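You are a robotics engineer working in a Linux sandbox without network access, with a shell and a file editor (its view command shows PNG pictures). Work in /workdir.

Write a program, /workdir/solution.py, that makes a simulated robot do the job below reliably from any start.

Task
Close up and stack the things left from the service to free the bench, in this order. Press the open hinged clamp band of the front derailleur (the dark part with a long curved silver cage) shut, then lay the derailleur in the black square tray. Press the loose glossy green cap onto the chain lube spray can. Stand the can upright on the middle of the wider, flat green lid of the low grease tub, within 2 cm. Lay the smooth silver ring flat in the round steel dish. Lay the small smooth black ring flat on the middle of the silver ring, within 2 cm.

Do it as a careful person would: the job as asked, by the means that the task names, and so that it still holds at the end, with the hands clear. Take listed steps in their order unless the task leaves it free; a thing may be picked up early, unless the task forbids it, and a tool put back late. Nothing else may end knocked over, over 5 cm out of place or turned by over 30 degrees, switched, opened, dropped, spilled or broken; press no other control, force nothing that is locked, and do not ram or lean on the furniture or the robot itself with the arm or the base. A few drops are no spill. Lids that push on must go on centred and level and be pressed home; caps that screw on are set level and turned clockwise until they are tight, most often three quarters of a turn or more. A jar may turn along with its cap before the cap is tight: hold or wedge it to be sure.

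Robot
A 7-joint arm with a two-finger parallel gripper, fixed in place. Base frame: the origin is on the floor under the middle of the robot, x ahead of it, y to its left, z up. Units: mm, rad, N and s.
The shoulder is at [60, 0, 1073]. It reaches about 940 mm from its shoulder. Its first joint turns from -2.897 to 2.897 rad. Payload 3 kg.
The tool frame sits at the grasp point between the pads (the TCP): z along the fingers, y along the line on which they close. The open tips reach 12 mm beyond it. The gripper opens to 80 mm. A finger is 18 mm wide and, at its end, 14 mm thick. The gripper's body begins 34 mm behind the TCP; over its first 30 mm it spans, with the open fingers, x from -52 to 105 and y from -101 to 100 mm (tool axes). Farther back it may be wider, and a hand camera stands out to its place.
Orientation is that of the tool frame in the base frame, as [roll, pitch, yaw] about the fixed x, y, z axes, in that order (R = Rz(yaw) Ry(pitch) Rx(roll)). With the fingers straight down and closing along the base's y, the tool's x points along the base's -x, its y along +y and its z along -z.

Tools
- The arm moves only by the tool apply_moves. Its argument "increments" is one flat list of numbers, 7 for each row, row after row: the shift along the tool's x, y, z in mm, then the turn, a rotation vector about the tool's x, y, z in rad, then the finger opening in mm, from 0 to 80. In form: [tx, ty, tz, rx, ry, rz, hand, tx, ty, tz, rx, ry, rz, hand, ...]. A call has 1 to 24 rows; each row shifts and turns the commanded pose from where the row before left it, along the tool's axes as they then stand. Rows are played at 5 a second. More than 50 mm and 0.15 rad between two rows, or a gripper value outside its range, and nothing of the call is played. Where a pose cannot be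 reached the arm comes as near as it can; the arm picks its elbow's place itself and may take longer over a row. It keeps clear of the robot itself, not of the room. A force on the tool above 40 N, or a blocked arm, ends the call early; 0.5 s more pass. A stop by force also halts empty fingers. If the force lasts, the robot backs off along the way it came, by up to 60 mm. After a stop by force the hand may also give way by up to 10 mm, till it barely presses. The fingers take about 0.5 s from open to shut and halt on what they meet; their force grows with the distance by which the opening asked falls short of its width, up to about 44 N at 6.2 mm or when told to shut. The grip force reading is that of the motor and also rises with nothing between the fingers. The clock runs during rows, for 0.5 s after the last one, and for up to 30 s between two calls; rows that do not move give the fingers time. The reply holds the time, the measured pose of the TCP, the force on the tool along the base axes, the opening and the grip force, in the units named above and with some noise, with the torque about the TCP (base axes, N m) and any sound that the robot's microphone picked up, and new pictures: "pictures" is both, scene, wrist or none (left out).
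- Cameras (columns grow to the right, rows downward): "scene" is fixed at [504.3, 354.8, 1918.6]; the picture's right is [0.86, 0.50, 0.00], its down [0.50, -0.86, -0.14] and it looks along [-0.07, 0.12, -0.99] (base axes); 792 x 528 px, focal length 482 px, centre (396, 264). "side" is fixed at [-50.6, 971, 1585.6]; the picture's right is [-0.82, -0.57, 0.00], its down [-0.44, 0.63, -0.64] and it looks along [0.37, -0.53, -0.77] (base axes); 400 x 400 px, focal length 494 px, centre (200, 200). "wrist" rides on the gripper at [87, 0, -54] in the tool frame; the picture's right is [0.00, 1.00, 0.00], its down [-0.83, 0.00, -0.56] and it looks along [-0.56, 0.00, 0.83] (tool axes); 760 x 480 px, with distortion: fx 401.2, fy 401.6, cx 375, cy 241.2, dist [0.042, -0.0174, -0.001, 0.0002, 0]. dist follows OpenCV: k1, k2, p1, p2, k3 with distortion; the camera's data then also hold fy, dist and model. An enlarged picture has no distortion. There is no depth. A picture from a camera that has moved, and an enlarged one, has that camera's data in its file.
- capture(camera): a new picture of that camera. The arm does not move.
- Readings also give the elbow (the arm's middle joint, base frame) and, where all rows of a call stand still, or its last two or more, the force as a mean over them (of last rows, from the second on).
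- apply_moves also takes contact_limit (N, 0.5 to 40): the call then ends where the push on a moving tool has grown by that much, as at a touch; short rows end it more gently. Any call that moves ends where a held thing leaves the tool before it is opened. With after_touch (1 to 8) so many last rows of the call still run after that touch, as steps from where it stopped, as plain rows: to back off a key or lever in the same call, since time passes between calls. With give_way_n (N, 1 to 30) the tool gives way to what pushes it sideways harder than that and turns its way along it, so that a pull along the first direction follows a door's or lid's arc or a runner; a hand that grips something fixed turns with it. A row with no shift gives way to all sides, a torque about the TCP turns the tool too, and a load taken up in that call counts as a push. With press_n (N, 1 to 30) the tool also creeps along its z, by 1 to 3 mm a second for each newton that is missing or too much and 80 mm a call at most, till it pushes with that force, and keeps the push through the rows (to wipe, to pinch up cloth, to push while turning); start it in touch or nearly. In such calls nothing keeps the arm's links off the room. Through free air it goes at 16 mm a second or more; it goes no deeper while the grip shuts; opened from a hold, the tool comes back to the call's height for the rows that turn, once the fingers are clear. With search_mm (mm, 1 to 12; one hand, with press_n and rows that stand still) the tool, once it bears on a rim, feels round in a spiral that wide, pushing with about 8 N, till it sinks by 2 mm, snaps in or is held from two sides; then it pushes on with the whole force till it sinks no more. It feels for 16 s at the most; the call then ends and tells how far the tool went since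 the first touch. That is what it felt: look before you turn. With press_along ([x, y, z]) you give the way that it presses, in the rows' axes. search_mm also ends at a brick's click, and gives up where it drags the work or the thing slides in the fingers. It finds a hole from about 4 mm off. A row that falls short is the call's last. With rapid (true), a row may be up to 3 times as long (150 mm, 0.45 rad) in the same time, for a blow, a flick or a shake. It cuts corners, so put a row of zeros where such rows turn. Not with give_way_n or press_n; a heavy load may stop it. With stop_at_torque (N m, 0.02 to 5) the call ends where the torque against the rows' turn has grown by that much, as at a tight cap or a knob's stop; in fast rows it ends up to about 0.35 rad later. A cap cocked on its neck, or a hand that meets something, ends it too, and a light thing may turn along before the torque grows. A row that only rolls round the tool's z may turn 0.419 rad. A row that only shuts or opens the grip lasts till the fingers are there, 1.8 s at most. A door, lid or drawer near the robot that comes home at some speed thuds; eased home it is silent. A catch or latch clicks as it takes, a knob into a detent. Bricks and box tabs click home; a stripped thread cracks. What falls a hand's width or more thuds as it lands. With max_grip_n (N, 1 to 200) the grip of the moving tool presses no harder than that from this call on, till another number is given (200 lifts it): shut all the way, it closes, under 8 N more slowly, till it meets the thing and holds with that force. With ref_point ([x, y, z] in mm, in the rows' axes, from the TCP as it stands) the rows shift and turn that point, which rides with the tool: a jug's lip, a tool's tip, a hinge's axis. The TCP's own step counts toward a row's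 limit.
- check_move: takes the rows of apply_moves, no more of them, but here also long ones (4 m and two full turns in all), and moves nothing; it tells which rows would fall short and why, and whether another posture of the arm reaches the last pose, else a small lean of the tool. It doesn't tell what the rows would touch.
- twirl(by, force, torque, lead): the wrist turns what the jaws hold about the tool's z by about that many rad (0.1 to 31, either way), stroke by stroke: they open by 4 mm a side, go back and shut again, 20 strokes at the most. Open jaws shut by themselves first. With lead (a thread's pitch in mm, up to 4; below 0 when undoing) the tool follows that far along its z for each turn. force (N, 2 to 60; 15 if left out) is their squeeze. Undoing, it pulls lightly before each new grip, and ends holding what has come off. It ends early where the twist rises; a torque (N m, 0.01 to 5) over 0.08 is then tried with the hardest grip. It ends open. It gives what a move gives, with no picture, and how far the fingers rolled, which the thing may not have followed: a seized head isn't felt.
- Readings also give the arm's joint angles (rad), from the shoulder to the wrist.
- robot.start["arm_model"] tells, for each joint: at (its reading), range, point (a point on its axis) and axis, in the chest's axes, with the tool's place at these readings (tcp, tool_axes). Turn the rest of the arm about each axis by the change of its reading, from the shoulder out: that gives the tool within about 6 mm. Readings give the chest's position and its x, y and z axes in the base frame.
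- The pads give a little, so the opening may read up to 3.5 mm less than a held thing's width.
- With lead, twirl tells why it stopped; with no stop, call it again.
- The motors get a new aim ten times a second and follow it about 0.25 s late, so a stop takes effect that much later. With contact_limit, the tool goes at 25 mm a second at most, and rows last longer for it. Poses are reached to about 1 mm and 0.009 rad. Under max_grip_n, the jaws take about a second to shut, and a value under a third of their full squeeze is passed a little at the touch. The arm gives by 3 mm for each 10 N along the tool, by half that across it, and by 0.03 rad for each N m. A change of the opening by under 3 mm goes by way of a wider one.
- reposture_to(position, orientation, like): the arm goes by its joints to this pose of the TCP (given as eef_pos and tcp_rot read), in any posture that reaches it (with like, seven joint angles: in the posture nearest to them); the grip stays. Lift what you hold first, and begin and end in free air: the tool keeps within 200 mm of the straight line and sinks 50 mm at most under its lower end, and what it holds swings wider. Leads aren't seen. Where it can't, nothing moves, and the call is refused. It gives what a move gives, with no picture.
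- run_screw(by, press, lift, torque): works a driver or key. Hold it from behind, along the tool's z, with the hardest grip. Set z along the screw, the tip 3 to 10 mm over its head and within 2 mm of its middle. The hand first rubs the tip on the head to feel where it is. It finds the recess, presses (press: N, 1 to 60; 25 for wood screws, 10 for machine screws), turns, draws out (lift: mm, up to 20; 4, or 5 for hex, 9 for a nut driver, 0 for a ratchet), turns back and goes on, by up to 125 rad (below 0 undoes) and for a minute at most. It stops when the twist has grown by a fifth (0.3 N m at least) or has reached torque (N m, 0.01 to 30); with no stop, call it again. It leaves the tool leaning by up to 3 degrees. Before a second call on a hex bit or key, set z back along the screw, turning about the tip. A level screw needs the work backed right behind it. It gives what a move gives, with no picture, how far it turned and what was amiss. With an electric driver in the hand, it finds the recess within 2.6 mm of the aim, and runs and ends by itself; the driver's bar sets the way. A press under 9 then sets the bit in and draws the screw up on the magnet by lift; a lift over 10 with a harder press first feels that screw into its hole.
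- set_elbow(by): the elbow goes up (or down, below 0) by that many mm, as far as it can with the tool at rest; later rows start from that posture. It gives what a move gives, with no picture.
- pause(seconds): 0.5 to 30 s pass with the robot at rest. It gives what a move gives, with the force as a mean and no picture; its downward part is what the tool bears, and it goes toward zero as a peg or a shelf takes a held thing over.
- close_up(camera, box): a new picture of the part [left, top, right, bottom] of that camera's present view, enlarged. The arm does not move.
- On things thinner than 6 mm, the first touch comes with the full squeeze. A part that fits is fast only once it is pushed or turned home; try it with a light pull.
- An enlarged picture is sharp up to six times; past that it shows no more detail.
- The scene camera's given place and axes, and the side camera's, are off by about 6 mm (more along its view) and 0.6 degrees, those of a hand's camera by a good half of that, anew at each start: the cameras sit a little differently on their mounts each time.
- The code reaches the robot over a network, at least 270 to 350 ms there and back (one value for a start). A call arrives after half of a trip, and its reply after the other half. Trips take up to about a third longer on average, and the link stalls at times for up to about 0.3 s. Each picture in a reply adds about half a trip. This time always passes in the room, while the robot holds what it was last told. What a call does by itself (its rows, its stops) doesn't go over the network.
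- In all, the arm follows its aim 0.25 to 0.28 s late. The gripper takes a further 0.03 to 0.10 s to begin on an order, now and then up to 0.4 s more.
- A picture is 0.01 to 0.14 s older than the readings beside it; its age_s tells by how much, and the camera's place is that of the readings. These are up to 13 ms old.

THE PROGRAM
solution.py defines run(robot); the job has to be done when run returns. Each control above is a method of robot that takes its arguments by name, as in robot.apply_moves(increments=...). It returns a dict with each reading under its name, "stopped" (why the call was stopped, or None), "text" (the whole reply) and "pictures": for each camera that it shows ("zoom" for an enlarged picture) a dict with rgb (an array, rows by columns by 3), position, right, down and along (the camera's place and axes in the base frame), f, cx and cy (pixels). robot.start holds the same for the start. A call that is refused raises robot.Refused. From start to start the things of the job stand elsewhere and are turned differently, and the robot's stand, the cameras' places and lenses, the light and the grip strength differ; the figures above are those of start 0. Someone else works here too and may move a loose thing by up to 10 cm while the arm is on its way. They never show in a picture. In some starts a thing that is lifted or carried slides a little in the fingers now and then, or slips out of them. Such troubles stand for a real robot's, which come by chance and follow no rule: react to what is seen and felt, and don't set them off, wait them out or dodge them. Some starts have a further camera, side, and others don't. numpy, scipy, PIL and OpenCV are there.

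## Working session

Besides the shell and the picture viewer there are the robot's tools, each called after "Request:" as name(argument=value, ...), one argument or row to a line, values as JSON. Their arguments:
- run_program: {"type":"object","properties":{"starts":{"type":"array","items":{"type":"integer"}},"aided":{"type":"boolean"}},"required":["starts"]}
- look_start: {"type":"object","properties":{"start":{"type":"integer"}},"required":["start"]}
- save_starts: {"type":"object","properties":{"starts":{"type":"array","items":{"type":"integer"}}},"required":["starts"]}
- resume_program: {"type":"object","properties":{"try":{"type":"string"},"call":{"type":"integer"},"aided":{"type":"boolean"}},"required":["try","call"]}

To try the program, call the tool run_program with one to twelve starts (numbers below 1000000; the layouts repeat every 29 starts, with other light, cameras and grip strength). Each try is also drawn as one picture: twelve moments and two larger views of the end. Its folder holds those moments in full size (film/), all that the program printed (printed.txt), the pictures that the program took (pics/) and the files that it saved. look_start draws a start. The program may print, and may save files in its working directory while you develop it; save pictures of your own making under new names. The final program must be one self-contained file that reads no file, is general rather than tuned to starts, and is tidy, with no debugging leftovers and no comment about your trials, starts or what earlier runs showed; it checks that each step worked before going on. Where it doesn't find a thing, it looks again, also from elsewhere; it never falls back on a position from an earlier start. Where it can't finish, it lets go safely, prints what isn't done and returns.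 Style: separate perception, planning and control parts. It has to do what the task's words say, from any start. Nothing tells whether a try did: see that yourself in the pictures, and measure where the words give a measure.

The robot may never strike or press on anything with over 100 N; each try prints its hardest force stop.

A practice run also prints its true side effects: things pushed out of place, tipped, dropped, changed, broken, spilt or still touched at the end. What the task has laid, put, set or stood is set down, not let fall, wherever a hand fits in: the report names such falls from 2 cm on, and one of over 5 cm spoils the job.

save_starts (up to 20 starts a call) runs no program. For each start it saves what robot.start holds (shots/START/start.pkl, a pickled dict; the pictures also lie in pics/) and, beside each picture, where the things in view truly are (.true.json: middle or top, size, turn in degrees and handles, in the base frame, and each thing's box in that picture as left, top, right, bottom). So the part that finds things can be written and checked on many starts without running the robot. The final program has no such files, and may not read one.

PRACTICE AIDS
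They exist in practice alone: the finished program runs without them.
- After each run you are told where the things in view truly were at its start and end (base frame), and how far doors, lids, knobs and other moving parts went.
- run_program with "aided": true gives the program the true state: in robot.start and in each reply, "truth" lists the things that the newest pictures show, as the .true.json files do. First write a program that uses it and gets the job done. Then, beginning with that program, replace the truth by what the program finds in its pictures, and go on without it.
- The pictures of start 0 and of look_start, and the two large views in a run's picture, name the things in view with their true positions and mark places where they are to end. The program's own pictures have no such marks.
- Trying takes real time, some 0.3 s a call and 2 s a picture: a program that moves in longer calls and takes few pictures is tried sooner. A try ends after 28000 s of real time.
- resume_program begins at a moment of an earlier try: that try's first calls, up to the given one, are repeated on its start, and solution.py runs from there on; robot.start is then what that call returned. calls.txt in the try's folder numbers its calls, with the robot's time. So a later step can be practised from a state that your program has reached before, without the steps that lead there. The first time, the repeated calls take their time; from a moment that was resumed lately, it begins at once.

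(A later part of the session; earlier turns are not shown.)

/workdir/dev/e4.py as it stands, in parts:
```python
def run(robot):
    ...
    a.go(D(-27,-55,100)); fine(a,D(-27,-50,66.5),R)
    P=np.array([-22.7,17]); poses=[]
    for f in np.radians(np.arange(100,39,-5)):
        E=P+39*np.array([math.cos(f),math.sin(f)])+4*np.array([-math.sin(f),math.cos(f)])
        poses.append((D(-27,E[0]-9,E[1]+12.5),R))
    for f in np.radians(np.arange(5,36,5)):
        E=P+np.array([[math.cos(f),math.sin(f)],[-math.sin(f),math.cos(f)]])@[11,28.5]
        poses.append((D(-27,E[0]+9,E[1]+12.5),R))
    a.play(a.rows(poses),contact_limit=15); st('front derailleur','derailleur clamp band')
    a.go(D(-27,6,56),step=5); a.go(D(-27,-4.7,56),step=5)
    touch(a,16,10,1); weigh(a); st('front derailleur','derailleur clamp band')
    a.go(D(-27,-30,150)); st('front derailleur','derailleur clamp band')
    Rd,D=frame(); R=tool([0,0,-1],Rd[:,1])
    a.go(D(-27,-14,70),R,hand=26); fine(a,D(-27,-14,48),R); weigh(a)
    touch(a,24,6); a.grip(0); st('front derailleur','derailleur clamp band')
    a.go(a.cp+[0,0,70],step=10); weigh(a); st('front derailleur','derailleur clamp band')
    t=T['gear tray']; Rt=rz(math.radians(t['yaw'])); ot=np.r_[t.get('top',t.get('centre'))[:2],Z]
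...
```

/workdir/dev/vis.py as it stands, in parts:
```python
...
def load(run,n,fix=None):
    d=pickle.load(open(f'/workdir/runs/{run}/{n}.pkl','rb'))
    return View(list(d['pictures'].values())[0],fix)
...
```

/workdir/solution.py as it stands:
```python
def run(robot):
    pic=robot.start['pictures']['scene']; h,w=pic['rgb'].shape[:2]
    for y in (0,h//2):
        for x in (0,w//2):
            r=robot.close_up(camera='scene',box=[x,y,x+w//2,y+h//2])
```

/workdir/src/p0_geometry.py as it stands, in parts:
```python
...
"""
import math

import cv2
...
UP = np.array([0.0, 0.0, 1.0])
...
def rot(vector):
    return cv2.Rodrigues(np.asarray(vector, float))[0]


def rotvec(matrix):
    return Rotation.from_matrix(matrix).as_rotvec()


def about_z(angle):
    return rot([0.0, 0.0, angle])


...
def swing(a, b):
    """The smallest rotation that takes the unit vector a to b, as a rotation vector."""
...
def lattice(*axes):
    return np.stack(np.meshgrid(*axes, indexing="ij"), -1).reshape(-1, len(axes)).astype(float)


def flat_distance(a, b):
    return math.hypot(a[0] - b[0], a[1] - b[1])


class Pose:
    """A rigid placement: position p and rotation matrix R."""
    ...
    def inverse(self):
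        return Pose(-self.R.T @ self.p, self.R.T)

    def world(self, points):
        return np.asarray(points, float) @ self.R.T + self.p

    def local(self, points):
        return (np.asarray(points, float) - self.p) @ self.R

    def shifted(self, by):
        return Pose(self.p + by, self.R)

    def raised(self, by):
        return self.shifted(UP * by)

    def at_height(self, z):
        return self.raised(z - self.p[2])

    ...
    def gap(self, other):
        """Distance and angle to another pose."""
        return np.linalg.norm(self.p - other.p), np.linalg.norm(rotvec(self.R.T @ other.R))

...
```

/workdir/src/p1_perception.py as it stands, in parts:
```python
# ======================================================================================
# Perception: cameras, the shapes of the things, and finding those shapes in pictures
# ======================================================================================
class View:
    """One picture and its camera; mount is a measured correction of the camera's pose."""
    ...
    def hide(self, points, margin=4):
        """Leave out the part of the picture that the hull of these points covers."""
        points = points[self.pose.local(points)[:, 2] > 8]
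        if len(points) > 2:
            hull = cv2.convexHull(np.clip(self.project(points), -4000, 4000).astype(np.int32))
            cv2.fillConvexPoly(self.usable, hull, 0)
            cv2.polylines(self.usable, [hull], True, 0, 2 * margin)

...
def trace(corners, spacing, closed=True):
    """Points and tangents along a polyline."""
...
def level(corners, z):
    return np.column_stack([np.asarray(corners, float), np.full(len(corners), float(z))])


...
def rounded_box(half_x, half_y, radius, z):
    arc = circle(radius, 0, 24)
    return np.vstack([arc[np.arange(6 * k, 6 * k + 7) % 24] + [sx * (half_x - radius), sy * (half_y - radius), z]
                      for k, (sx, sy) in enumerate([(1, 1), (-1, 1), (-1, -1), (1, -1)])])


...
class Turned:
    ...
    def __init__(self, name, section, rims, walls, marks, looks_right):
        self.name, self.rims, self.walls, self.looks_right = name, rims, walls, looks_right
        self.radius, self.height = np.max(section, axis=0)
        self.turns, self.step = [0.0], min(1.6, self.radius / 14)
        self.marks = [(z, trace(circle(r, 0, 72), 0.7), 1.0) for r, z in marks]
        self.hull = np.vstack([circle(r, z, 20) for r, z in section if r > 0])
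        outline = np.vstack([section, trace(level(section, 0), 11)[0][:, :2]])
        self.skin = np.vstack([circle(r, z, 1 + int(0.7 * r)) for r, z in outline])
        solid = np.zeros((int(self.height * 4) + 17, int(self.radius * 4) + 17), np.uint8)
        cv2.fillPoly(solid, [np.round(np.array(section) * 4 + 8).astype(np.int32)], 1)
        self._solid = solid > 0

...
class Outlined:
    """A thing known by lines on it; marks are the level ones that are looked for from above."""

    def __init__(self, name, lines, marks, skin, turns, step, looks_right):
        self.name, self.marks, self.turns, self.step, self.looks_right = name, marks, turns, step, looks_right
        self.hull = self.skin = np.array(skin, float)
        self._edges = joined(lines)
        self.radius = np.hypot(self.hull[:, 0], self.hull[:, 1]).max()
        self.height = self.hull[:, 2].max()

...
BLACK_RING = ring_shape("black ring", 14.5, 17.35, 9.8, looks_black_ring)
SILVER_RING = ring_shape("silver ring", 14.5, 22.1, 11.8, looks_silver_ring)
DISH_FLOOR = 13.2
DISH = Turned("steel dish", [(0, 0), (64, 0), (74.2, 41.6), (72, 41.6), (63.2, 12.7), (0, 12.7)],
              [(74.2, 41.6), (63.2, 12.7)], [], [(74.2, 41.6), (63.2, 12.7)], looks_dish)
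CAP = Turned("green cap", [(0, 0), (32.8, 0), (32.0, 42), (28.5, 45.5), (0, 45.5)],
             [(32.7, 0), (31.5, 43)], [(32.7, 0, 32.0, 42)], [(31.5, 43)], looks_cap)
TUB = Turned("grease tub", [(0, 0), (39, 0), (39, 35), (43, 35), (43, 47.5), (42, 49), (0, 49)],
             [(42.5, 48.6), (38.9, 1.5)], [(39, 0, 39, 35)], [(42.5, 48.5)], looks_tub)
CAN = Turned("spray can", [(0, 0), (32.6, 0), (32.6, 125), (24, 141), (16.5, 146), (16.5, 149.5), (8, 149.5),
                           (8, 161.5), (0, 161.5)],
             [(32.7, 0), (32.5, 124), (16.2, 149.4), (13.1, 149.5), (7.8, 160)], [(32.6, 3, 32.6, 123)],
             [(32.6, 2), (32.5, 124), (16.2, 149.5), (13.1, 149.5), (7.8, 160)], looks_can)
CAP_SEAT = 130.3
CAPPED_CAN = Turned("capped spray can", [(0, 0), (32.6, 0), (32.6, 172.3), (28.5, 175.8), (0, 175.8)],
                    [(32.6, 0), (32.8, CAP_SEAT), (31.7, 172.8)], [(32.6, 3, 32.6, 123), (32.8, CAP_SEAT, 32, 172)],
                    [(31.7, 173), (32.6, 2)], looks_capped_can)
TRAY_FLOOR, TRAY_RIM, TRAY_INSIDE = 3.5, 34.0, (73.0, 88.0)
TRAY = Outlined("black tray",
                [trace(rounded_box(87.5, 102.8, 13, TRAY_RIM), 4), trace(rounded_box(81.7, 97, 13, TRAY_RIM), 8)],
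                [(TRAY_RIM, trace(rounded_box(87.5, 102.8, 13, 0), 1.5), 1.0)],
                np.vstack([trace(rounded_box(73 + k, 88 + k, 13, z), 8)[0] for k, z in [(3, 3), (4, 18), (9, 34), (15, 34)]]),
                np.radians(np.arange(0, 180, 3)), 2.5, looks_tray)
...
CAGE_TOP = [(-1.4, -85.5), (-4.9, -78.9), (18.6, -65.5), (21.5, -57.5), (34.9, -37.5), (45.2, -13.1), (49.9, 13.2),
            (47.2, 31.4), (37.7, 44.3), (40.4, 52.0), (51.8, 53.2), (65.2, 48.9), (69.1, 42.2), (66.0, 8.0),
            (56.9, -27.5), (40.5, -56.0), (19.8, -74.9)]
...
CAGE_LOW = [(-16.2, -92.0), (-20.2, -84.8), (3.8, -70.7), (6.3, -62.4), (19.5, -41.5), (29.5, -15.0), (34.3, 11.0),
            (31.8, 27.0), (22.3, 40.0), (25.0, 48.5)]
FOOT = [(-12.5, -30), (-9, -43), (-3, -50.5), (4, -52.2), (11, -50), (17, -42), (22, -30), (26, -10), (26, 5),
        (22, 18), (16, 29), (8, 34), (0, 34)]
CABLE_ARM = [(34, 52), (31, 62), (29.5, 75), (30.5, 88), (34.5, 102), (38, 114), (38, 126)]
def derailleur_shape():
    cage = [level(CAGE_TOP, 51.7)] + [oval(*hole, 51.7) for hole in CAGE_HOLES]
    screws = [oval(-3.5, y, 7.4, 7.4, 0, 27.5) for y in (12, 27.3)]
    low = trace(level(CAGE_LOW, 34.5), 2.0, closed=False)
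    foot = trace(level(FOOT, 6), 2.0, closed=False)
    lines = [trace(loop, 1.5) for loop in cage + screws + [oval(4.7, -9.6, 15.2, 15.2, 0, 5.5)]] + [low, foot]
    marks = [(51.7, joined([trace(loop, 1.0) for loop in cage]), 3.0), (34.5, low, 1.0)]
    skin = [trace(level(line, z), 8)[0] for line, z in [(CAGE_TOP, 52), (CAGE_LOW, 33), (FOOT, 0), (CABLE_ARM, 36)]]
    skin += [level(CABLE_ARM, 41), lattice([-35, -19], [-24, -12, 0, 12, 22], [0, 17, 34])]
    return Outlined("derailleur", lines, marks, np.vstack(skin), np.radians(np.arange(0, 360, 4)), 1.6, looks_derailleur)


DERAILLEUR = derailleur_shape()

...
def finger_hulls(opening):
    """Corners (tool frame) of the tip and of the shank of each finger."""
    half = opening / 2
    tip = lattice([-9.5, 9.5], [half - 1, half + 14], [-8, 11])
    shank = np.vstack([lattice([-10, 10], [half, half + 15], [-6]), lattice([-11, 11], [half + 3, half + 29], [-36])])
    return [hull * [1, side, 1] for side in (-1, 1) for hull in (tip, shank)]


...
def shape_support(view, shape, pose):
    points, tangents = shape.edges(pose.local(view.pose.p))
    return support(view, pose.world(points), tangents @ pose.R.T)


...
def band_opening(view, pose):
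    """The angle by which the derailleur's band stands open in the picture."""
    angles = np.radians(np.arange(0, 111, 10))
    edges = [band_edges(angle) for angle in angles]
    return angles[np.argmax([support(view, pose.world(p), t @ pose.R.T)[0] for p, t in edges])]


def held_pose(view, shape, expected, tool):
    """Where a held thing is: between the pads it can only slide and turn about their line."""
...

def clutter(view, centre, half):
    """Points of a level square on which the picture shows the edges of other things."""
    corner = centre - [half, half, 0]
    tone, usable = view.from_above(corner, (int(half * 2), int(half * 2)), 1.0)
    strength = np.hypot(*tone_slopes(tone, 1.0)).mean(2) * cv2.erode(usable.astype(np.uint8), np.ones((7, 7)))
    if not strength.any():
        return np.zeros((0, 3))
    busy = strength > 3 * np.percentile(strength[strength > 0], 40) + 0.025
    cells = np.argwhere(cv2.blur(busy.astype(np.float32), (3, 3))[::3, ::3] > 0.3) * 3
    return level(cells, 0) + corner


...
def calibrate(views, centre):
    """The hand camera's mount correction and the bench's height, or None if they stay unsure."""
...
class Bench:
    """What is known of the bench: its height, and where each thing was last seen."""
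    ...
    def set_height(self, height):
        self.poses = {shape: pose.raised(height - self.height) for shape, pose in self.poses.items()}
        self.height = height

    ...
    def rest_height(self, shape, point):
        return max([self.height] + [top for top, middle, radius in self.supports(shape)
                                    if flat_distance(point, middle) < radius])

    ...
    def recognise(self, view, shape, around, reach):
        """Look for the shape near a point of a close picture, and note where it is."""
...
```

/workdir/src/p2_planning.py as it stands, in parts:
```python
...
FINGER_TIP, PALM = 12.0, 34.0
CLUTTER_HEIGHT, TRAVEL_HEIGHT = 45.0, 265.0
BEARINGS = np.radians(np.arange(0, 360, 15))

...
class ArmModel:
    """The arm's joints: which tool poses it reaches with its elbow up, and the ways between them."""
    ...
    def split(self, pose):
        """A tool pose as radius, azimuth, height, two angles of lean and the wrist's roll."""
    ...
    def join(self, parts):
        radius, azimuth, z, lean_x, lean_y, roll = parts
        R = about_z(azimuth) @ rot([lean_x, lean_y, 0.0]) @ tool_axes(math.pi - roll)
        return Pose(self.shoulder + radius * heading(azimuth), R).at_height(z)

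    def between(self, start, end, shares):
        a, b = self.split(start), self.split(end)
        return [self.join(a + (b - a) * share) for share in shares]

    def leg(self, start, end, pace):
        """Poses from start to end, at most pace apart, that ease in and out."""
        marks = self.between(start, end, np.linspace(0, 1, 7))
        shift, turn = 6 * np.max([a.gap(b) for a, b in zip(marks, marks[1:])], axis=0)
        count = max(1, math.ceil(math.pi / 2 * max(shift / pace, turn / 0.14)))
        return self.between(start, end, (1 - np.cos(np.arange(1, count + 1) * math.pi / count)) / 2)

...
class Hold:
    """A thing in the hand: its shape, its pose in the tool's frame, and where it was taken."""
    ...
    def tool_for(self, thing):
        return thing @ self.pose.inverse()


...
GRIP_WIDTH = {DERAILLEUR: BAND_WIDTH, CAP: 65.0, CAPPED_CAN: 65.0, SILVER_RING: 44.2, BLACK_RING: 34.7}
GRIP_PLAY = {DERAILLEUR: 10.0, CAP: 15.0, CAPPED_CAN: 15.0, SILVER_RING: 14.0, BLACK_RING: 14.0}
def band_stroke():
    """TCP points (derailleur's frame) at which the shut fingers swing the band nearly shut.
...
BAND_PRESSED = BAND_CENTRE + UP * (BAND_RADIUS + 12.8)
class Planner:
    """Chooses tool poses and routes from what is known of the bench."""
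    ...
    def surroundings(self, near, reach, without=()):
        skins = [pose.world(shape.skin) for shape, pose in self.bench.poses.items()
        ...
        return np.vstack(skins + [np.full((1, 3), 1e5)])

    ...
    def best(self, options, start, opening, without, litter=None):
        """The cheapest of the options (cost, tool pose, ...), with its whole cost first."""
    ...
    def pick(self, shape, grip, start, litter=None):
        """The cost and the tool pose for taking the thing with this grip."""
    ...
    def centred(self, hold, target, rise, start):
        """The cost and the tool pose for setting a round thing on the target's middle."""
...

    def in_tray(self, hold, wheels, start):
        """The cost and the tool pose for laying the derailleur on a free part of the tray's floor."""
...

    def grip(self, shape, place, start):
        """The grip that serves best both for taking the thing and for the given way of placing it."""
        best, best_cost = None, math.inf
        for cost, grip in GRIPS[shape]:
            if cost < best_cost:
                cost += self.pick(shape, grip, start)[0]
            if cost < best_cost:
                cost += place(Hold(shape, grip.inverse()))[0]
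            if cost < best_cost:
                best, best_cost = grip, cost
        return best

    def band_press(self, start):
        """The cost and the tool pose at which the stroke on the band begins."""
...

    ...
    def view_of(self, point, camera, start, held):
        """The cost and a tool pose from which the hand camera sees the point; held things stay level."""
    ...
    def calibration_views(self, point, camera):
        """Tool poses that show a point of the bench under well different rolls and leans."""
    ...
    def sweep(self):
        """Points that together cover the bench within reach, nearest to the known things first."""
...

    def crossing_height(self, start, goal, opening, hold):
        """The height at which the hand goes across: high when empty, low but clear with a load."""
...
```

```bash
cd /workdir && python - <<'EOF'
s=open('src/p1_perception.py').read()
s=s.replace('''        outline = np.vstack([section,''','''        self.parts = [self.hull]
        outline = np.vstack([section,''')
s=s.replace('''    def __init__(self, name, lines, marks, skin, turns, step, looks_right):
        self.name, self.marks, self.turns, self.step, self.looks_right = name, marks, turns, step, looks_right
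        self.hull = self.skin = np.array(skin, float)
''','''    def __init__(self, name, lines, marks, parts, turns, step, looks_right):
        self.name, self.marks, self.turns, self.step, self.looks_right = name, marks, turns, step, looks_right
        self.parts = parts
        self.hull = self.skin = np.vstack(parts)
''')
s=s.replace('''np.vstack([trace(rounded_box(73 + k, 88 + k, 13, z), 8)[0] for k, z in [(3, 3), (4, 18), (9, 34), (15, 34)]]),''',
'''[np.vstack([trace(rounded_box(73 + k, 88 + k, 13, z), 8)[0] for k, z in [(3, 3), (9, 34), (15, 34)]])],''')
a=s.index('    skin = [trace(level(line, z), 8)'); b=s.index('DERAILLEUR = derailleur_shape()')
s=s[:a]+'''    top, under, base, arm = (trace(level(line, z), 8)[0] for line, z in
                             [(CAGE_TOP, 52), (CAGE_LOW, 33), (FOOT, 0), (CABLE_ARM, 36)])
    parts = [np.vstack([top, under, base]), np.vstack([arm - [4, 0, 0], arm + [4, 0, 5]]),
             lattice([-35, -19], [-24, -12, 0, 12, 22], [0, 17, 34])]
    return Outlined("derailleur", lines, marks, parts, np.radians(np.arange(0, 360, 4)), 1.6, looks_derailleur)


'''+s[b:]
s=s.replace('''def clutter(view, centre, half):
    """Points of a level square on which the picture shows the edges of other things."""
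''','''def clutter(view, centre, half):
    """Points of a level square at which the picture shows the edges of things."""
''')
open('src/p1_perception.py','w').write(s)
EOF
cat > src/p3_control.py <<'EOF'


# ======================================================================================
# Control: moving the arm, looking with its camera, taking things and setting them down
# ======================================================================================

FREE_PACE, CARRY_PACE, GUARDED_PACE, TOUCH_PACE = 42.0, 25.0, 4.5, 1.5  # mm a row


class Setback(Exception):
    """Something went otherwise than planned; the step may be tried again."""


class Missing(Exception):
    """A thing of the job was not found anywhere."""


class Arm:
    """The robot's moves, each reckoned from the pose that it last reported."""

    def __init__(self, robot, model):
        self.robot, self.model, self.jaws = robot, model, 80.0
        self.read(robot.start)

    def read(self, reply):
        self.reply, self.opening = reply, reply["opening"]
        self.pose = Pose(reply["eef_pos"], Rotation.from_euler("xyz", reply["tcp_rot"]).as_matrix())

    def play(self, poses, limit=None):
        """Go through the poses. With a force limit, tells whether a touch ended the move."""
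        rows = [[*a.local(b.p), *rotvec(a.R.T @ b.R), self.jaws] for a, b in zip([self.pose] + poses, poses)]
        options = {"contact_limit": limit} if limit else {}
        for k in range(0, len(rows), 24):
            self.read(self.robot.apply_moves(increments=np.ravel(rows[k:k + 24]).tolist(), **options))
            stopped = self.reply["stopped"]
            if stopped and limit and "force" in stopped:
                return True
            if stopped:
                raise Setback(stopped)
        if self.pose.gap(poses[-1])[0] > 15:
            raise Setback("the arm fell short of its aim")
        return False

    def move(self, goal, pace):
        if np.max(np.array(self.pose.gap(goal)) / [0.5, 0.005]) > 1:
            self.play(self.model.leg(self.pose, goal, pace))

    def feel(self, goal, limit, pace=GUARDED_PACE):
        """Go slowly to the goal or to a touch; tells whether it touched."""
        shift, turn = self.pose.gap(goal)
        count = max(1, math.ceil(shift / pace), math.ceil(turn / 0.05))
        return self.play(self.model.between(self.pose, goal, np.arange(1, count + 1) / count), limit)

    def creep(self, goal):
        """Go slowly to a goal in free air."""
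        if self.feel(goal, 7.0) and self.feel(goal, 7.0):
            raise Setback("the hand met something on its way")

    def settle(self, goal):
        """Creep to the goal, and correct what is left of the error."""
        for _ in range(3):
            self.creep(goal)
            if np.max(np.array(self.pose.gap(goal)) / [1.0, 0.01]) < 1:
                break

    def set_jaws(self, opening):
        self.jaws = min(float(opening), 80.0)
        self.play([self.pose] * 3)

    def weight(self):
        self.read(self.robot.pause(seconds=2.0))
        return -self.reply["force"][2]

    def heard(self, sound):
        return any(line.startswith("heard") and sound in line for line in self.reply["text"].splitlines())


class Handler:
    """Finds things with the cameras, and takes and places them under the hand camera's eye."""

    def __init__(self, robot):
        self.robot, self.bench = robot, Bench()
        self.model = ArmModel(robot.start)
        self.planner, self.arm = Planner(self.model, self.bench), Arm(robot, self.model)
        self.camera = self.arm.pose.inverse() @ View(robot.start["pictures"]["wrist"]).given
        self.fixed_cameras = [name for name in ("scene", "side") if name in robot.start["pictures"]]
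        self.mount, self.hold = None, None
        self.view, self.view_reply, self.found_in = None, None, {}

    # ------------------------------------------------------------------------ moving

    def travel(self, goal):
        """Go up, across and down to the goal; down by feel where something near stands higher."""
        arm, pace = self.arm, CARRY_PACE if self.hold else FREE_PACE
        if flat_distance(arm.pose.p, goal.p) > 15 or arm.pose.gap(goal)[1] > 0.2:
            height = self.planner.crossing_height(arm.pose, goal, arm.opening, self.hold)
            arm.move(arm.pose.at_height(height), pace)
            arm.move(goal.at_height(height), pace)
        near = self.planner.surroundings(goal.p, 220)[:-1]
        clear = near[:, 2].max() + 25 if len(near) else 0
        if goal.p[2] < min(clear, arm.pose.p[2]):
            arm.move(goal.at_height(min(clear, arm.pose.p[2])), CARRY_PACE)
            arm.creep(goal)
        else:
            arm.move(goal, CARRY_PACE if goal.p[2] < arm.pose.p[2] else pace)
        self.check_hold()

    def rise(self):
        self.travel(self.arm.pose.at_height(max(self.arm.pose.p[2], self.bench.height + TRAVEL_HEIGHT)))

    @staticmethod
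    def chosen(plan, what):
        if math.isinf(plan[0]):
            raise Setback(f"the arm has no clear way to {what}")
        return plan[1]

    # ------------------------------------------------------------------------ looking

    def look(self):
        """The hand camera's picture from here, with the fingers and what they hold left out."""
        if self.view_reply is not self.arm.reply:
            view = View(self.robot.capture(camera="wrist")["pictures"]["wrist"], self.mount)
            tool = view.given @ self.camera.inverse()
            for hull in finger_hulls(self.arm.opening):
                view.hide(tool.world(hull))
            if self.hold:
                held = held_pose(view, self.hold.shape, tool @ self.hold.pose, tool)
                self.hold.pose = tool.inverse() @ held
                for part in self.hold.shape.parts:
                    view.hide(held.world(part))
            self.view, self.view_reply = view, self.arm.reply
        return self.view

    def aim_camera(self, point):
        """Bring the point into view; tells whether the arm could."""
        plan = self.planner.view_of(point, self.camera, self.arm.pose, self.hold)
        if not math.isinf(plan[0]):
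            self.travel(plan[1])
        return not math.isinf(plan[0])

    def survey(self, shapes):
        """Note where the start's pictures show the things, and calibrate the hand camera."""
        views = [View(self.robot.start["pictures"][name]) for name in ("scene", "wrist")]
        for shape in shapes:
            for view in views:
                leads = self.bench.leads(view, shape, self.model.shoulder, REACH)
                if leads and leads[0].match + leads[0].score > 1.25:
                    self.bench.poses[shape] = leads[0].pose
                    break
        for point in [pose.p for pose in self.bench.poses.values()][:3] + self.planner.sweep()[:2]:
            views = []
            for pose in self.planner.calibration_views(point, self.camera):
                self.travel(pose)
                views.append(self.look())
            result = calibrate(views, point)
            if result:
                self.mount = result[0]
                self.bench.set_height(result[1])
                return
        raise Setback("the hand camera could not be calibrated")

    def places_to_look(self, shape):
        """Where it was last seen, then where the fixed cameras show it, then everywhere."""
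        if shape in self.bench.poses:
            yield self.bench.poses[shape].p
        for _ in range(2):
            for name in self.fixed_cameras:
                view = View(self.robot.capture(camera=name)["pictures"][name])
                for lead in self.bench.leads(view, shape, self.model.shoulder, REACH)[:2]:
                    yield lead.pose.p
            self.aim_camera(max(self.planner.sweep()[:12], key=lambda point: flat_distance(point, self.arm.pose.p)))
        yield from self.planner.sweep()

    def in_view(self, shape):
        """Whether the camera, from where it is, has the whole of the thing's known place near it."""
        if shape not in self.bench.poses:
            return False
        points = (self.arm.pose @ self.camera).local(self.bench.poses[shape].world(shape.hull))
        slopes = points[:, :2] / np.maximum(points[:, 2:], 1)
        return points[:, 2].max() < 480 and np.all(np.abs(slopes + [0, 0.13]) < [0.8, 0.42])

    def see(self, shape, around):
        pose = self.bench.recognise(self.look(), shape, around, 170)
        if pose is not None:
            self.found_in[shape] = self.view
        return pose

    def find(self, shape):
        """The thing's pose, from a fresh picture of the hand camera."""
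        pose = self.see(shape, self.bench.poses[shape].p) if self.in_view(shape) else None
        places = self.places_to_look(shape)
        while pose is None:
            point = next(places, None)
            if point is None:
                raise Missing(f"the {shape.name} was not found")
            if self.aim_camera(point + UP * shape.height / 2):
                pose = self.see(shape, point)
        return pose

    def approach(self, shape, plan, rise):
        """Hover over the planned tool pose, and give that pose as it is after a last look."""
        for _ in range(5):
            expected, goal = self.bench.poses[shape], self.chosen(plan(), f"the {shape.name}")
            held = self.hold.pose if self.hold else Pose()
            self.travel(self.planner.lookout(goal, rise, self.hold))
            seen = self.bench.recognise(self.look(), shape, expected.p, 130)
            if seen is not None:
                slide = held @ self.hold.pose.inverse() if self.hold else Pose()
                fitted = seen @ expected.inverse() @ goal @ slide
                if np.max(np.array(fitted.gap(goal)) / [10, 0.12]) < 1:
                    return fitted
            if seen is None or flat_distance(seen.p, expected.p) > 10:
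                self.find(shape)
        raise Setback(f"the {shape.name} was not where it had just been seen")

    # ------------------------------------------------------------------------ handling

    def litter_around(self, shape):
        pose = self.bench.poses[shape]
        view = copy.copy(self.found_in[shape])
        view.usable = view.usable.copy()
        view.hide(pose.world(shape.hull), 6)
        return clutter(view, pose.p + UP * 4, 80)

    def take(self, shape, place, rise):
        """Take the thing with a grip that also suits the way of placing it."""
        arm = self.arm
        self.find(shape)
        grip = self.planner.grip(shape, place, arm.pose)
        if grip is None:
            raise Setback(f"the arm cannot both take and place the {shape.name}")
        arm.jaws = min(80.0, GRIP_WIDTH[shape] + GRIP_PLAY[shape])
        goal = self.approach(shape, lambda: self.planner.pick(shape, grip, arm.pose, self.litter_around(shape)), rise)
        arm.settle(goal.raised(grip.p[2] if shape.height < 20 else 28))
        if arm.feel(goal, 6.0, 3.0):
            if arm.pose.p[2] > goal.p[2] + 3.5:
                raise Setback(f"the fingers met something on their way to the {shape.name}")
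            arm.move(arm.pose.raised(1.0), TOUCH_PACE)
        arm.set_jaws(0)
        if abs(arm.opening - GRIP_WIDTH[shape]) > 4:
            raise Setback(f"the fingers did not close on the {shape.name}")
        held = arm.pose.inverse() @ self.bench.poses.pop(shape)
        held = held.shifted([0, grip.inverse().p[1] - held.p[1], 0])
        if isinstance(shape, Turned):
            held.R = rot(swing(grip.R[2], held.axis)) @ grip.R.T
        self.hold = Hold(shape, held, arm.pose @ held)
        arm.move(arm.pose.raised(15), GUARDED_PACE)
        self.check_hold()

    def check_hold(self):
        if self.hold and self.arm.opening < GRIP_WIDTH[self.hold.shape] - 8:
            raise Setback(f"the {self.hold.shape.name} left the fingers")

    def set_down(self, goal):
        """Lower the held thing till it rests at about the goal."""
        self.arm.settle(goal.raised(12))
        for _ in range(2):
            touched = self.arm.feel(goal.raised(-12), 4.0, TOUCH_PACE)
            self.check_hold()
            if touched and self.arm.pose.p[2] < goal.p[2] + 5:
                return
        raise Setback(f"the {self.hold.shape.name} did not come to rest where it should")

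    def let_go(self, rise):
        """Open the fingers a little, note where the thing is, and draw the hand up."""
        arm, hold = self.arm, self.hold
        self.note(hold.shape, arm.pose @ hold.pose)
        self.hold = None
        arm.set_jaws(GRIP_WIDTH[hold.shape] + GRIP_PLAY[hold.shape])
        arm.move(arm.pose.raised(30), GUARDED_PACE * 2)
        self.travel(arm.pose.raised(rise - 30))

    def note(self, shape, pose):
        """Take the thing to stand upright under this pose until it is seen again."""
        upright = Pose(pose.p, None if isinstance(shape, Turned) else about_z(pose.yaw))
        self.bench.poses[shape] = upright.at_height(self.bench.rest_height(shape, pose.p))

    def put(self, target, place, rise, retreat):
        """Carry the held thing to the target, set it down as place plans it, and let go."""
        goal = self.approach(target, lambda: place(self.hold), rise)
        self.travel(goal.raised(rise))
        self.set_down(goal)
        self.let_go(retreat)

    def recover(self):
        """After a setback: put back what is still held, open the fingers and rise."""
        arm, hold = self.arm, self.hold
        if hold:
            arm.weight()
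            if arm.opening > GRIP_WIDTH[hold.shape] - 8:
                self.put_back()
            else:
                self.note(hold.shape, arm.pose @ hold.pose)
                self.hold = None
        elif arm.jaws == 0 and arm.opening > 2:
            arm.set_jaws(arm.opening + 10)
        self.rise()

    def put_back(self):
        """Set the held thing down where it was taken, or failing that where it is."""
        arm = self.arm
        try:
            goal = self.chosen(self.planner.back(self.hold, arm.pose), "where the thing was taken")
            self.travel(goal.raised(45))
        except Setback:
            goal = arm.pose.raised(self.bench.height - (arm.pose @ self.hold.pose).p[2])
        arm.feel(goal.raised(-10), 5.0, 3.0)
        self.let_go(60)
EOF
cat > src/p4_job.py <<'EOF'


# ======================================================================================
# The job: each step, the check that it holds, and their order
# ======================================================================================

TRIES = 5


class Job:
    def __init__(self, robot):
        self.handler = Handler(robot)
        self.arm, self.planner, self.bench = self.handler.arm, self.handler.planner, self.handler.bench
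        self.steps = [("press the clamp band shut", self.shut_band, self.band_is_shut),
                      ("lay the derailleur in the tray", self.lay_derailleur, self.derailleur_is_in_tray),
                      ("press the cap onto the can", self.press_cap, self.cap_is_on),
                      ("stand the can on the grease tub", self.stand_can, self.can_is_on_tub),
                      ("lay the silver ring in the dish", self.lay_silver_ring, self.silver_ring_is_in_dish),
                      ("lay the black ring on the silver ring", self.lay_black_ring, self.black_ring_is_on_silver)]
        self.done = set()

    # ------------------------------------------------------------------------ the steps

    def shut_band(self):
        handler, arm = self.handler, self.arm
        handler.find(DERAILLEUR)
        arm.jaws = 0.0
        start = handler.approach(DERAILLEUR, lambda: self.planner.band_press(arm.pose), 55)
        pose = self.bench.poses[DERAILLEUR]
        arm.settle(start)
        arm.play([Pose(pose.world(point), start.R) for point in band_stroke()[1:]], 15.0)
        pressed = Pose(pose.world(BAND_PRESSED), start.R)
        arm.move(arm.pose.raised(10), GUARDED_PACE)
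        arm.creep(pressed.raised(10))
        touched = arm.feel(pressed.raised(-7), 10.0, 1.0)
        height = arm.pose.p[2] - pressed.p[2]
        handler.travel(arm.pose.raised(80))
        if not touched or abs(height) > 3:
            raise Setback("the fingers did not come to rest on the shut band")

    def lay_derailleur(self):
        def place(hold):
            tray = self.bench.poses[TRAY]
            wheels = tray.local(clutter(self.handler.found_in[TRAY], tray.p + UP * 9, 125))
            return self.planner.in_tray(hold, wheels[np.all(np.abs(wheels[:, :2]) < np.array(TRAY_INSIDE) - 10, 1)], self.arm.pose)

        self.handler.find(TRAY)
        self.handler.take(DERAILLEUR, place, 90)
        self.handler.put(TRAY, place, 60, 120)

    def centring_on(self, target, rise):
        return lambda hold: self.planner.centred(hold, target, rise, self.arm.pose)

    def press_cap(self):
        handler, arm, place = self.handler, self.arm, self.centring_on(CAN, CAP_SEAT)
        handler.find(CAN)
        handler.take(CAP, place, 60)
        seat = handler.approach(CAN, lambda: place(handler.hold), 48)
        handler.travel(seat.raised(48))
        arm.settle(seat.raised(42))
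        unladen = arm.weight()
        handler.set_down(seat)
        for force in (15.0, 25.0, 33.0):
            arm.feel(seat.raised(-15), force, 1.0)
            if arm.heard("snap") or self.can_comes_along(seat, unladen):
                break
        else:
            raise Setback("the cap did not go home")
        del self.bench.poses[CAN]
        handler.hold = Hold(CAPPED_CAN, handler.hold.pose @ Pose(-UP * CAP_SEAT))
        handler.let_go(70)

    def can_comes_along(self, seat, unladen):
        """Try the cap with a light pull: when it is fast, the hand bears the can's weight."""
        self.arm.move(seat.raised(6), TOUCH_PACE)
        fast = self.arm.weight() > unladen + 1.4
        self.arm.feel(seat.raised(-8), 5.0, 1.0)
        return fast

    def stand_can(self):
        self.stack(CAPPED_CAN, TUB, TUB.height, 25, 70)

    def lay_silver_ring(self):
        self.stack(SILVER_RING, DISH, DISH_FLOOR, 75, 110)

    def lay_black_ring(self):
        self.stack(BLACK_RING, SILVER_RING, SILVER_RING.height, 55, 100)

    def stack(self, shape, target, top, rise, retreat):
        place = self.centring_on(target, top)
        self.handler.find(target)
        self.handler.take(shape, place, 55)
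        self.handler.put(target, place, rise, retreat)

    # ------------------------------------------------------------------------ the checks

    def band_is_shut(self):
        pose = self.handler.find(DERAILLEUR)
        return band_opening(self.handler.view, pose) < math.radians(25)

    def derailleur_is_in_tray(self):
        pose, tray = self.handler.find(DERAILLEUR), self.bench.poses.get(TRAY)
        return tray is not None and bool(np.all(np.abs(tray.local(pose.p)[:2]) < np.array(TRAY_INSIDE) - 15))

    def cap_is_on(self):
        return self.handler.find(CAPPED_CAN) is not None

    def rests_on(self, shape, target, within):
        pose, under = self.handler.find(shape), self.bench.poses[target]
        return flat_distance(pose.p, under.p) < within and pose.p[2] > under.p[2] + 5

    def can_is_on_tub(self):
        return self.rests_on(CAPPED_CAN, TUB, 10)

    def silver_ring_is_in_dish(self):
        return self.rests_on(SILVER_RING, DISH, 35)

    def black_ring_is_on_silver(self):
        return self.rests_on(BLACK_RING, SILVER_RING, 6)

    # ------------------------------------------------------------------------ the order

    def carry_out(self, name, step, holds):
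        """Do a step till its check holds."""
        for _ in range(TRIES):
            try:
                step()
                if holds():
                    self.done.add(name)
                    return
                print(f"{name}: it does not hold yet")
            except Setback as setback:
                print(f"{name}: {setback}")
                self.handler.recover()
        raise Setback(f"could not {name}")

    def work(self):
        self.handler.survey([DERAILLEUR, TRAY, CAN, CAP, TUB, SILVER_RING, DISH, BLACK_RING])
        for name, step, holds in self.steps:
            self.carry_out(name, step, holds)
        self.handler.rise()


def run(robot):
    job = Job(robot)
    try:
        job.work()
    except (Setback, Missing, robot.Refused) as reason:
        print(f"Stopping: {reason}")
        job.handler.recover()
    left = [name for name, _, _ in job.steps if name not in job.done]
    print("Not done: " + "; ".join(left) if left else "All steps are done.")
EOF
python - <<'EOF'
s=open('/workdir/src/p2_planning.py').read()
s=s.replace('''CLUTTER_HEIGHT, TRAVEL_HEIGHT = 45.0, 265.0
''','''CLUTTER_HEIGHT, TRAVEL_HEIGHT, REACH = 45.0, 265.0, 1000.0
''')
s=s.replace('''    def grip(self, shape, place, start):''','''    def back(self, hold, start):
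        """The cost and the tool pose for setting a held thing down where it was taken."""
        turns = BEARINGS if isinstance(hold.shape, Turned) else [0.0]
        options = [(0.0, hold.tool_for(hold.origin @ Pose(R=about_z(turn)))) for turn in turns]
        return self.best(options, start, GRIP_WIDTH[hold.shape] + GRIP_PLAY[hold.shape], [hold.shape])

    def lookout(self, goal, rise, hold):
        """The pose for a last look from above the goal; a leaning hand looks past its load."""
        sideways = goal.axis * [1, 1, 0] if hold else np.zeros(3)
        return goal.raised(rise).shifted(-130 * sideways * (np.linalg.norm(sideways) > 0.1))

    def grip(self, shape, place, start):''')
open('/workdir/src/p2_planning.py','w').write(s)
s=open('/workdir/src/p0_geometry.py').read()
s=s.replace('import math\n','import copy\nimport math\n')
open('/workdir/src/p0_geometry.py','w').write(s)
EOF
cat > dev/debug.py <<'EOF'


# ---------------------------------------------------------------- development logging
import time as _t, pickle as _pk
_LOG = open("log.txt", "w")
_T0 = _t.time()
def _log(*a): print("%5.0f" % (_t.time() - _T0), *a, file=_LOG, flush=True)
_NAMES = {"derailleur": "front derailleur", "black tray": "gear tray", "spray can": "chain lube can", "capped spray can": "chain lube can",
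          "grease tub": "grease tub lid", "silver ring": "headset cup", "steel dish": "parts dish", "black ring": "headset spacer", "green cap": "lid"}
_TRUTH = {}
def _f(v, n=1): return "[" + " ".join(("%." + str(n) + "f") % x for x in v) + "]"
class _Spy:
    def __init__(s, r): s.r = r; s.start = r.start; s.Refused = r.Refused; s.n = 0; s.take(r.start)
    def take(s, rep):
        for t in rep.get("truth") or []:
            old = _TRUTH.get(t["name"]); _TRUTH[t["name"]] = t
            if old and "centre" in t and "centre" in old and (np.abs(np.array(t["centre"]) - old["centre"]).max() > 3 or abs((t.get("tilt") or 0) - (old.get("tilt") or 0)) > 2):
                _log("      truth", t["name"], t["centre"], t.get("yaw"), "tilt", t.get("tilt"), t.get("now", ""))
    def __getattr__(s, name):
        def call(**k):
            rep = getattr(s.r, name)(**k); s.n += 1
            extra = [l for l in rep.get("text", "").splitlines() if l.startswith("heard") or "reach" in l]
            if name == "capture": _log("#%d capture" % s.n, k["camera"])
            elif "eef_pos" in rep:
                _log("#%d" % s.n, name[:5], "%2d" % (len(k.get("increments", [])) // 7), k.get("contact_limit", ""), "t%.0f" % rep["time_s"], _f(rep["eef_pos"]), "F", _f(rep["force"]), "op", rep["opening"],
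                     "q", _f(rep["joint angles"]), (rep["stopped"] or "")[:110], *extra)
            s.take(rep)
            return rep
        return call
def _wrap(cls, name, show):
    old = getattr(cls, name)
    def new(self, *a, **k):
        out = old(self, *a, **k); show(self, out, *a); return out
    setattr(cls, name, new)
def _seen(bench, out, view, shape, *a):
    if out is None: return _log("   NOT seen", shape.name); 
    t = _TRUTH.get(_NAMES[shape.name]); err = ""
    if t: err = "err " + _f(out.p[:2] - np.array(t.get("centre", t.get("top"))[:2]))
    _log("   seen", shape.name, _f(out.p), "yaw %.0f tilt %.0f" % (math.degrees(out.yaw), math.degrees(out.tilt)), "match %.2f share %.2f" % shape_support(view, shape, out), err)
_wrap(Bench, "recognise", _seen)
_wrap(Bench, "leads", lambda b, out, view, shape, *a: _log("   leads", shape.name, *[_f(s.pose.p[:2], 0) + "%.2f" % (s.match + s.score) for s in out[:3]]))
_wrap(Planner, "best", lambda p, out, *a: _log("   plan %.2f" % out[0], *([_f(p.model.split(out[1]), 2)] if len(out) > 1 else [])))
def _wrapf(name, show):
    old = globals()[name]
    def new(*a, **k):
        out = old(*a, **k); show(out, *a); return out
    globals()[name] = new
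_wrapf("calibrate", lambda out, *a: _log("   calibrate", out and (_f(out[0].p), _f(rotvec(out[0].R), 4), "%.2f" % out[1])))
_wrapf("band_opening", lambda out, *a: _log("   band %.0f" % math.degrees(out)))
_wrapf("held_pose", lambda out, view, shape, expected, tool: _log("   held", shape.name, "shift", _f((out.p - expected.p) @ tool.R), "turn %.3f" % out.gap(expected)[1], "match %.2f -> %.2f" % (shape_support(view, shape, expected)[0], shape_support(view, shape, out)[0])))
_print = print
def print(*a, **k):
    _print(*a, **k)
    if "file" not in k: _log("PRINT", *a)
_run = run
def run(robot):
    _run(_Spy(robot))
    _log("end")
EOF
cat > dev/mk.sh <<'EOF'
#!/bin/bash
cd /workdir
if [ "$1" = final ]; then cat src/p*.py > solution.py; else cat src/p*.py dev/debug.py "$@" > solution.py; fi
python -m py_compile solution.py && rm -rf __pycache__ && wc -l solution.py
EOF
chmod +x dev/mk.sh; dev/mk.sh
```

```text
1557 solution.py
```

Request:
run_program(
  starts=[0],
  aided=true,
)

```text
start 0: the program ran to its end; ended at 364 s after 166 calls; force stops 0; side effects: none; picture: runs/010_start0/film.png
truly, at the start (base frame, mm): derailleur clamp band middle [569.0, 411.0, 798.0], turned to 100.0 degrees (shut 0.0, open 100.0); front derailleur middle [525.0, 406.0, 778.0], turned 134.0 degrees; gear tray top [728.0, 289.0, 763.0], turned 64.0 degrees; chain lube can middle [312.0, 670.0, 841.0], turned 77.0 degrees; grease tub lid middle [237.0, 746.0, 802.0], turned -45.0 degrees; headset cup middle [462.0, 552.0, 766.0], turned 40.0 degrees; parts dish top [295.0, 491.0, 774.0], turned 46.0 degrees; headset spacer middle [405.0, 384.0, 765.0], turned 177.0 degrees; steel parts dish middle [295.0, 491.0, 781.0], turned 46.0 degrees; lid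 middle [156.0, 636.0, 783.0], turned -45.0 degrees
truly, at the end (base frame, mm): derailleur clamp band middle [730.0, 307.0, 790.0], turned to 0.4 degrees (shut 0.0, open 100.0); front derailleur middle [714.0, 285.0, 782.0], turned -127.0 degrees; gear tray top [728.0, 289.0, 763.0], turned 64.0 degrees; chain lube can middle [238.0, 743.0, 890.0], turned 78.0 degrees; grease tub lid middle [237.0, 746.0, 802.0], turned -45.0 degrees; headset cup middle [292.0, 493.0, 780.0], turned 55.0 degrees; parts dish top [295.0, 491.0, 774.0], turned 46.0 degrees; headset spacer middle [292.0, 494.0, 791.0], turned -168.0 degrees; steel parts dish middle [295.0, 491.0, 781.0], turned 46.0 degrees; lid middle [238.0, 743.0, 962.0], turned -59.0 degrees; grease tub middle [237.0, 746.0, 782.0], turned -45.0 degrees; left pedal middle [460.0, 714.0, 772.0], turned -33.0 degrees; worn brake pad middle [543.0, 624.0, 765.0], turned -55.0 degrees; left pedal spindle middle [506.0, 684.0, 772.0], turned to -0.0 degrees (shut 0.0, open 360.0); new brake pad middle [586.0, 665.0, 765.0], turned -46.0 degrees; 16-tooth sprocket middle [629.0, 544.0, 761.0], turned -45.0 degrees
truly, parts that move: derailleur clamp band turns from 0 (shut) to 100 (open) degrees: 100 at the start, -0 to 100 on the way, 0.4 at the end; derailleur cable arm turns from 0 (shut) to 25 (open) degrees: -0 at the start, -0 to -0 on the way, -0 at the end; derailleur cage slides from 0 (shut) to 12 (open) mm: -0 at the start, -0 to -0 on the way, -0 at the end; left pedal spindle turns from 0 (shut) to 360 (open) degrees: -0 at the start, -0 to -0 on the way, -0 at the end; kickstand foot slides from 0 (shut) to 40 (open) mm: 0 at the start, 0 to 0 on the way, 0 at the end; kickstand lock collar turns from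 0 (shut) to 180 (open) degrees: -0 at the start, -0 to -0 on the way, -0 at the end; bell lever turns from 0 (shut) to 20 (open) degrees: -0 at the start, -0 to -0 on the way, -0 at the end; right pedal spindle turns from 0 (shut) to 360 (open) degrees: -0 at the start, -0 to -0 on the way, -0 at the end
All steps are done.
```

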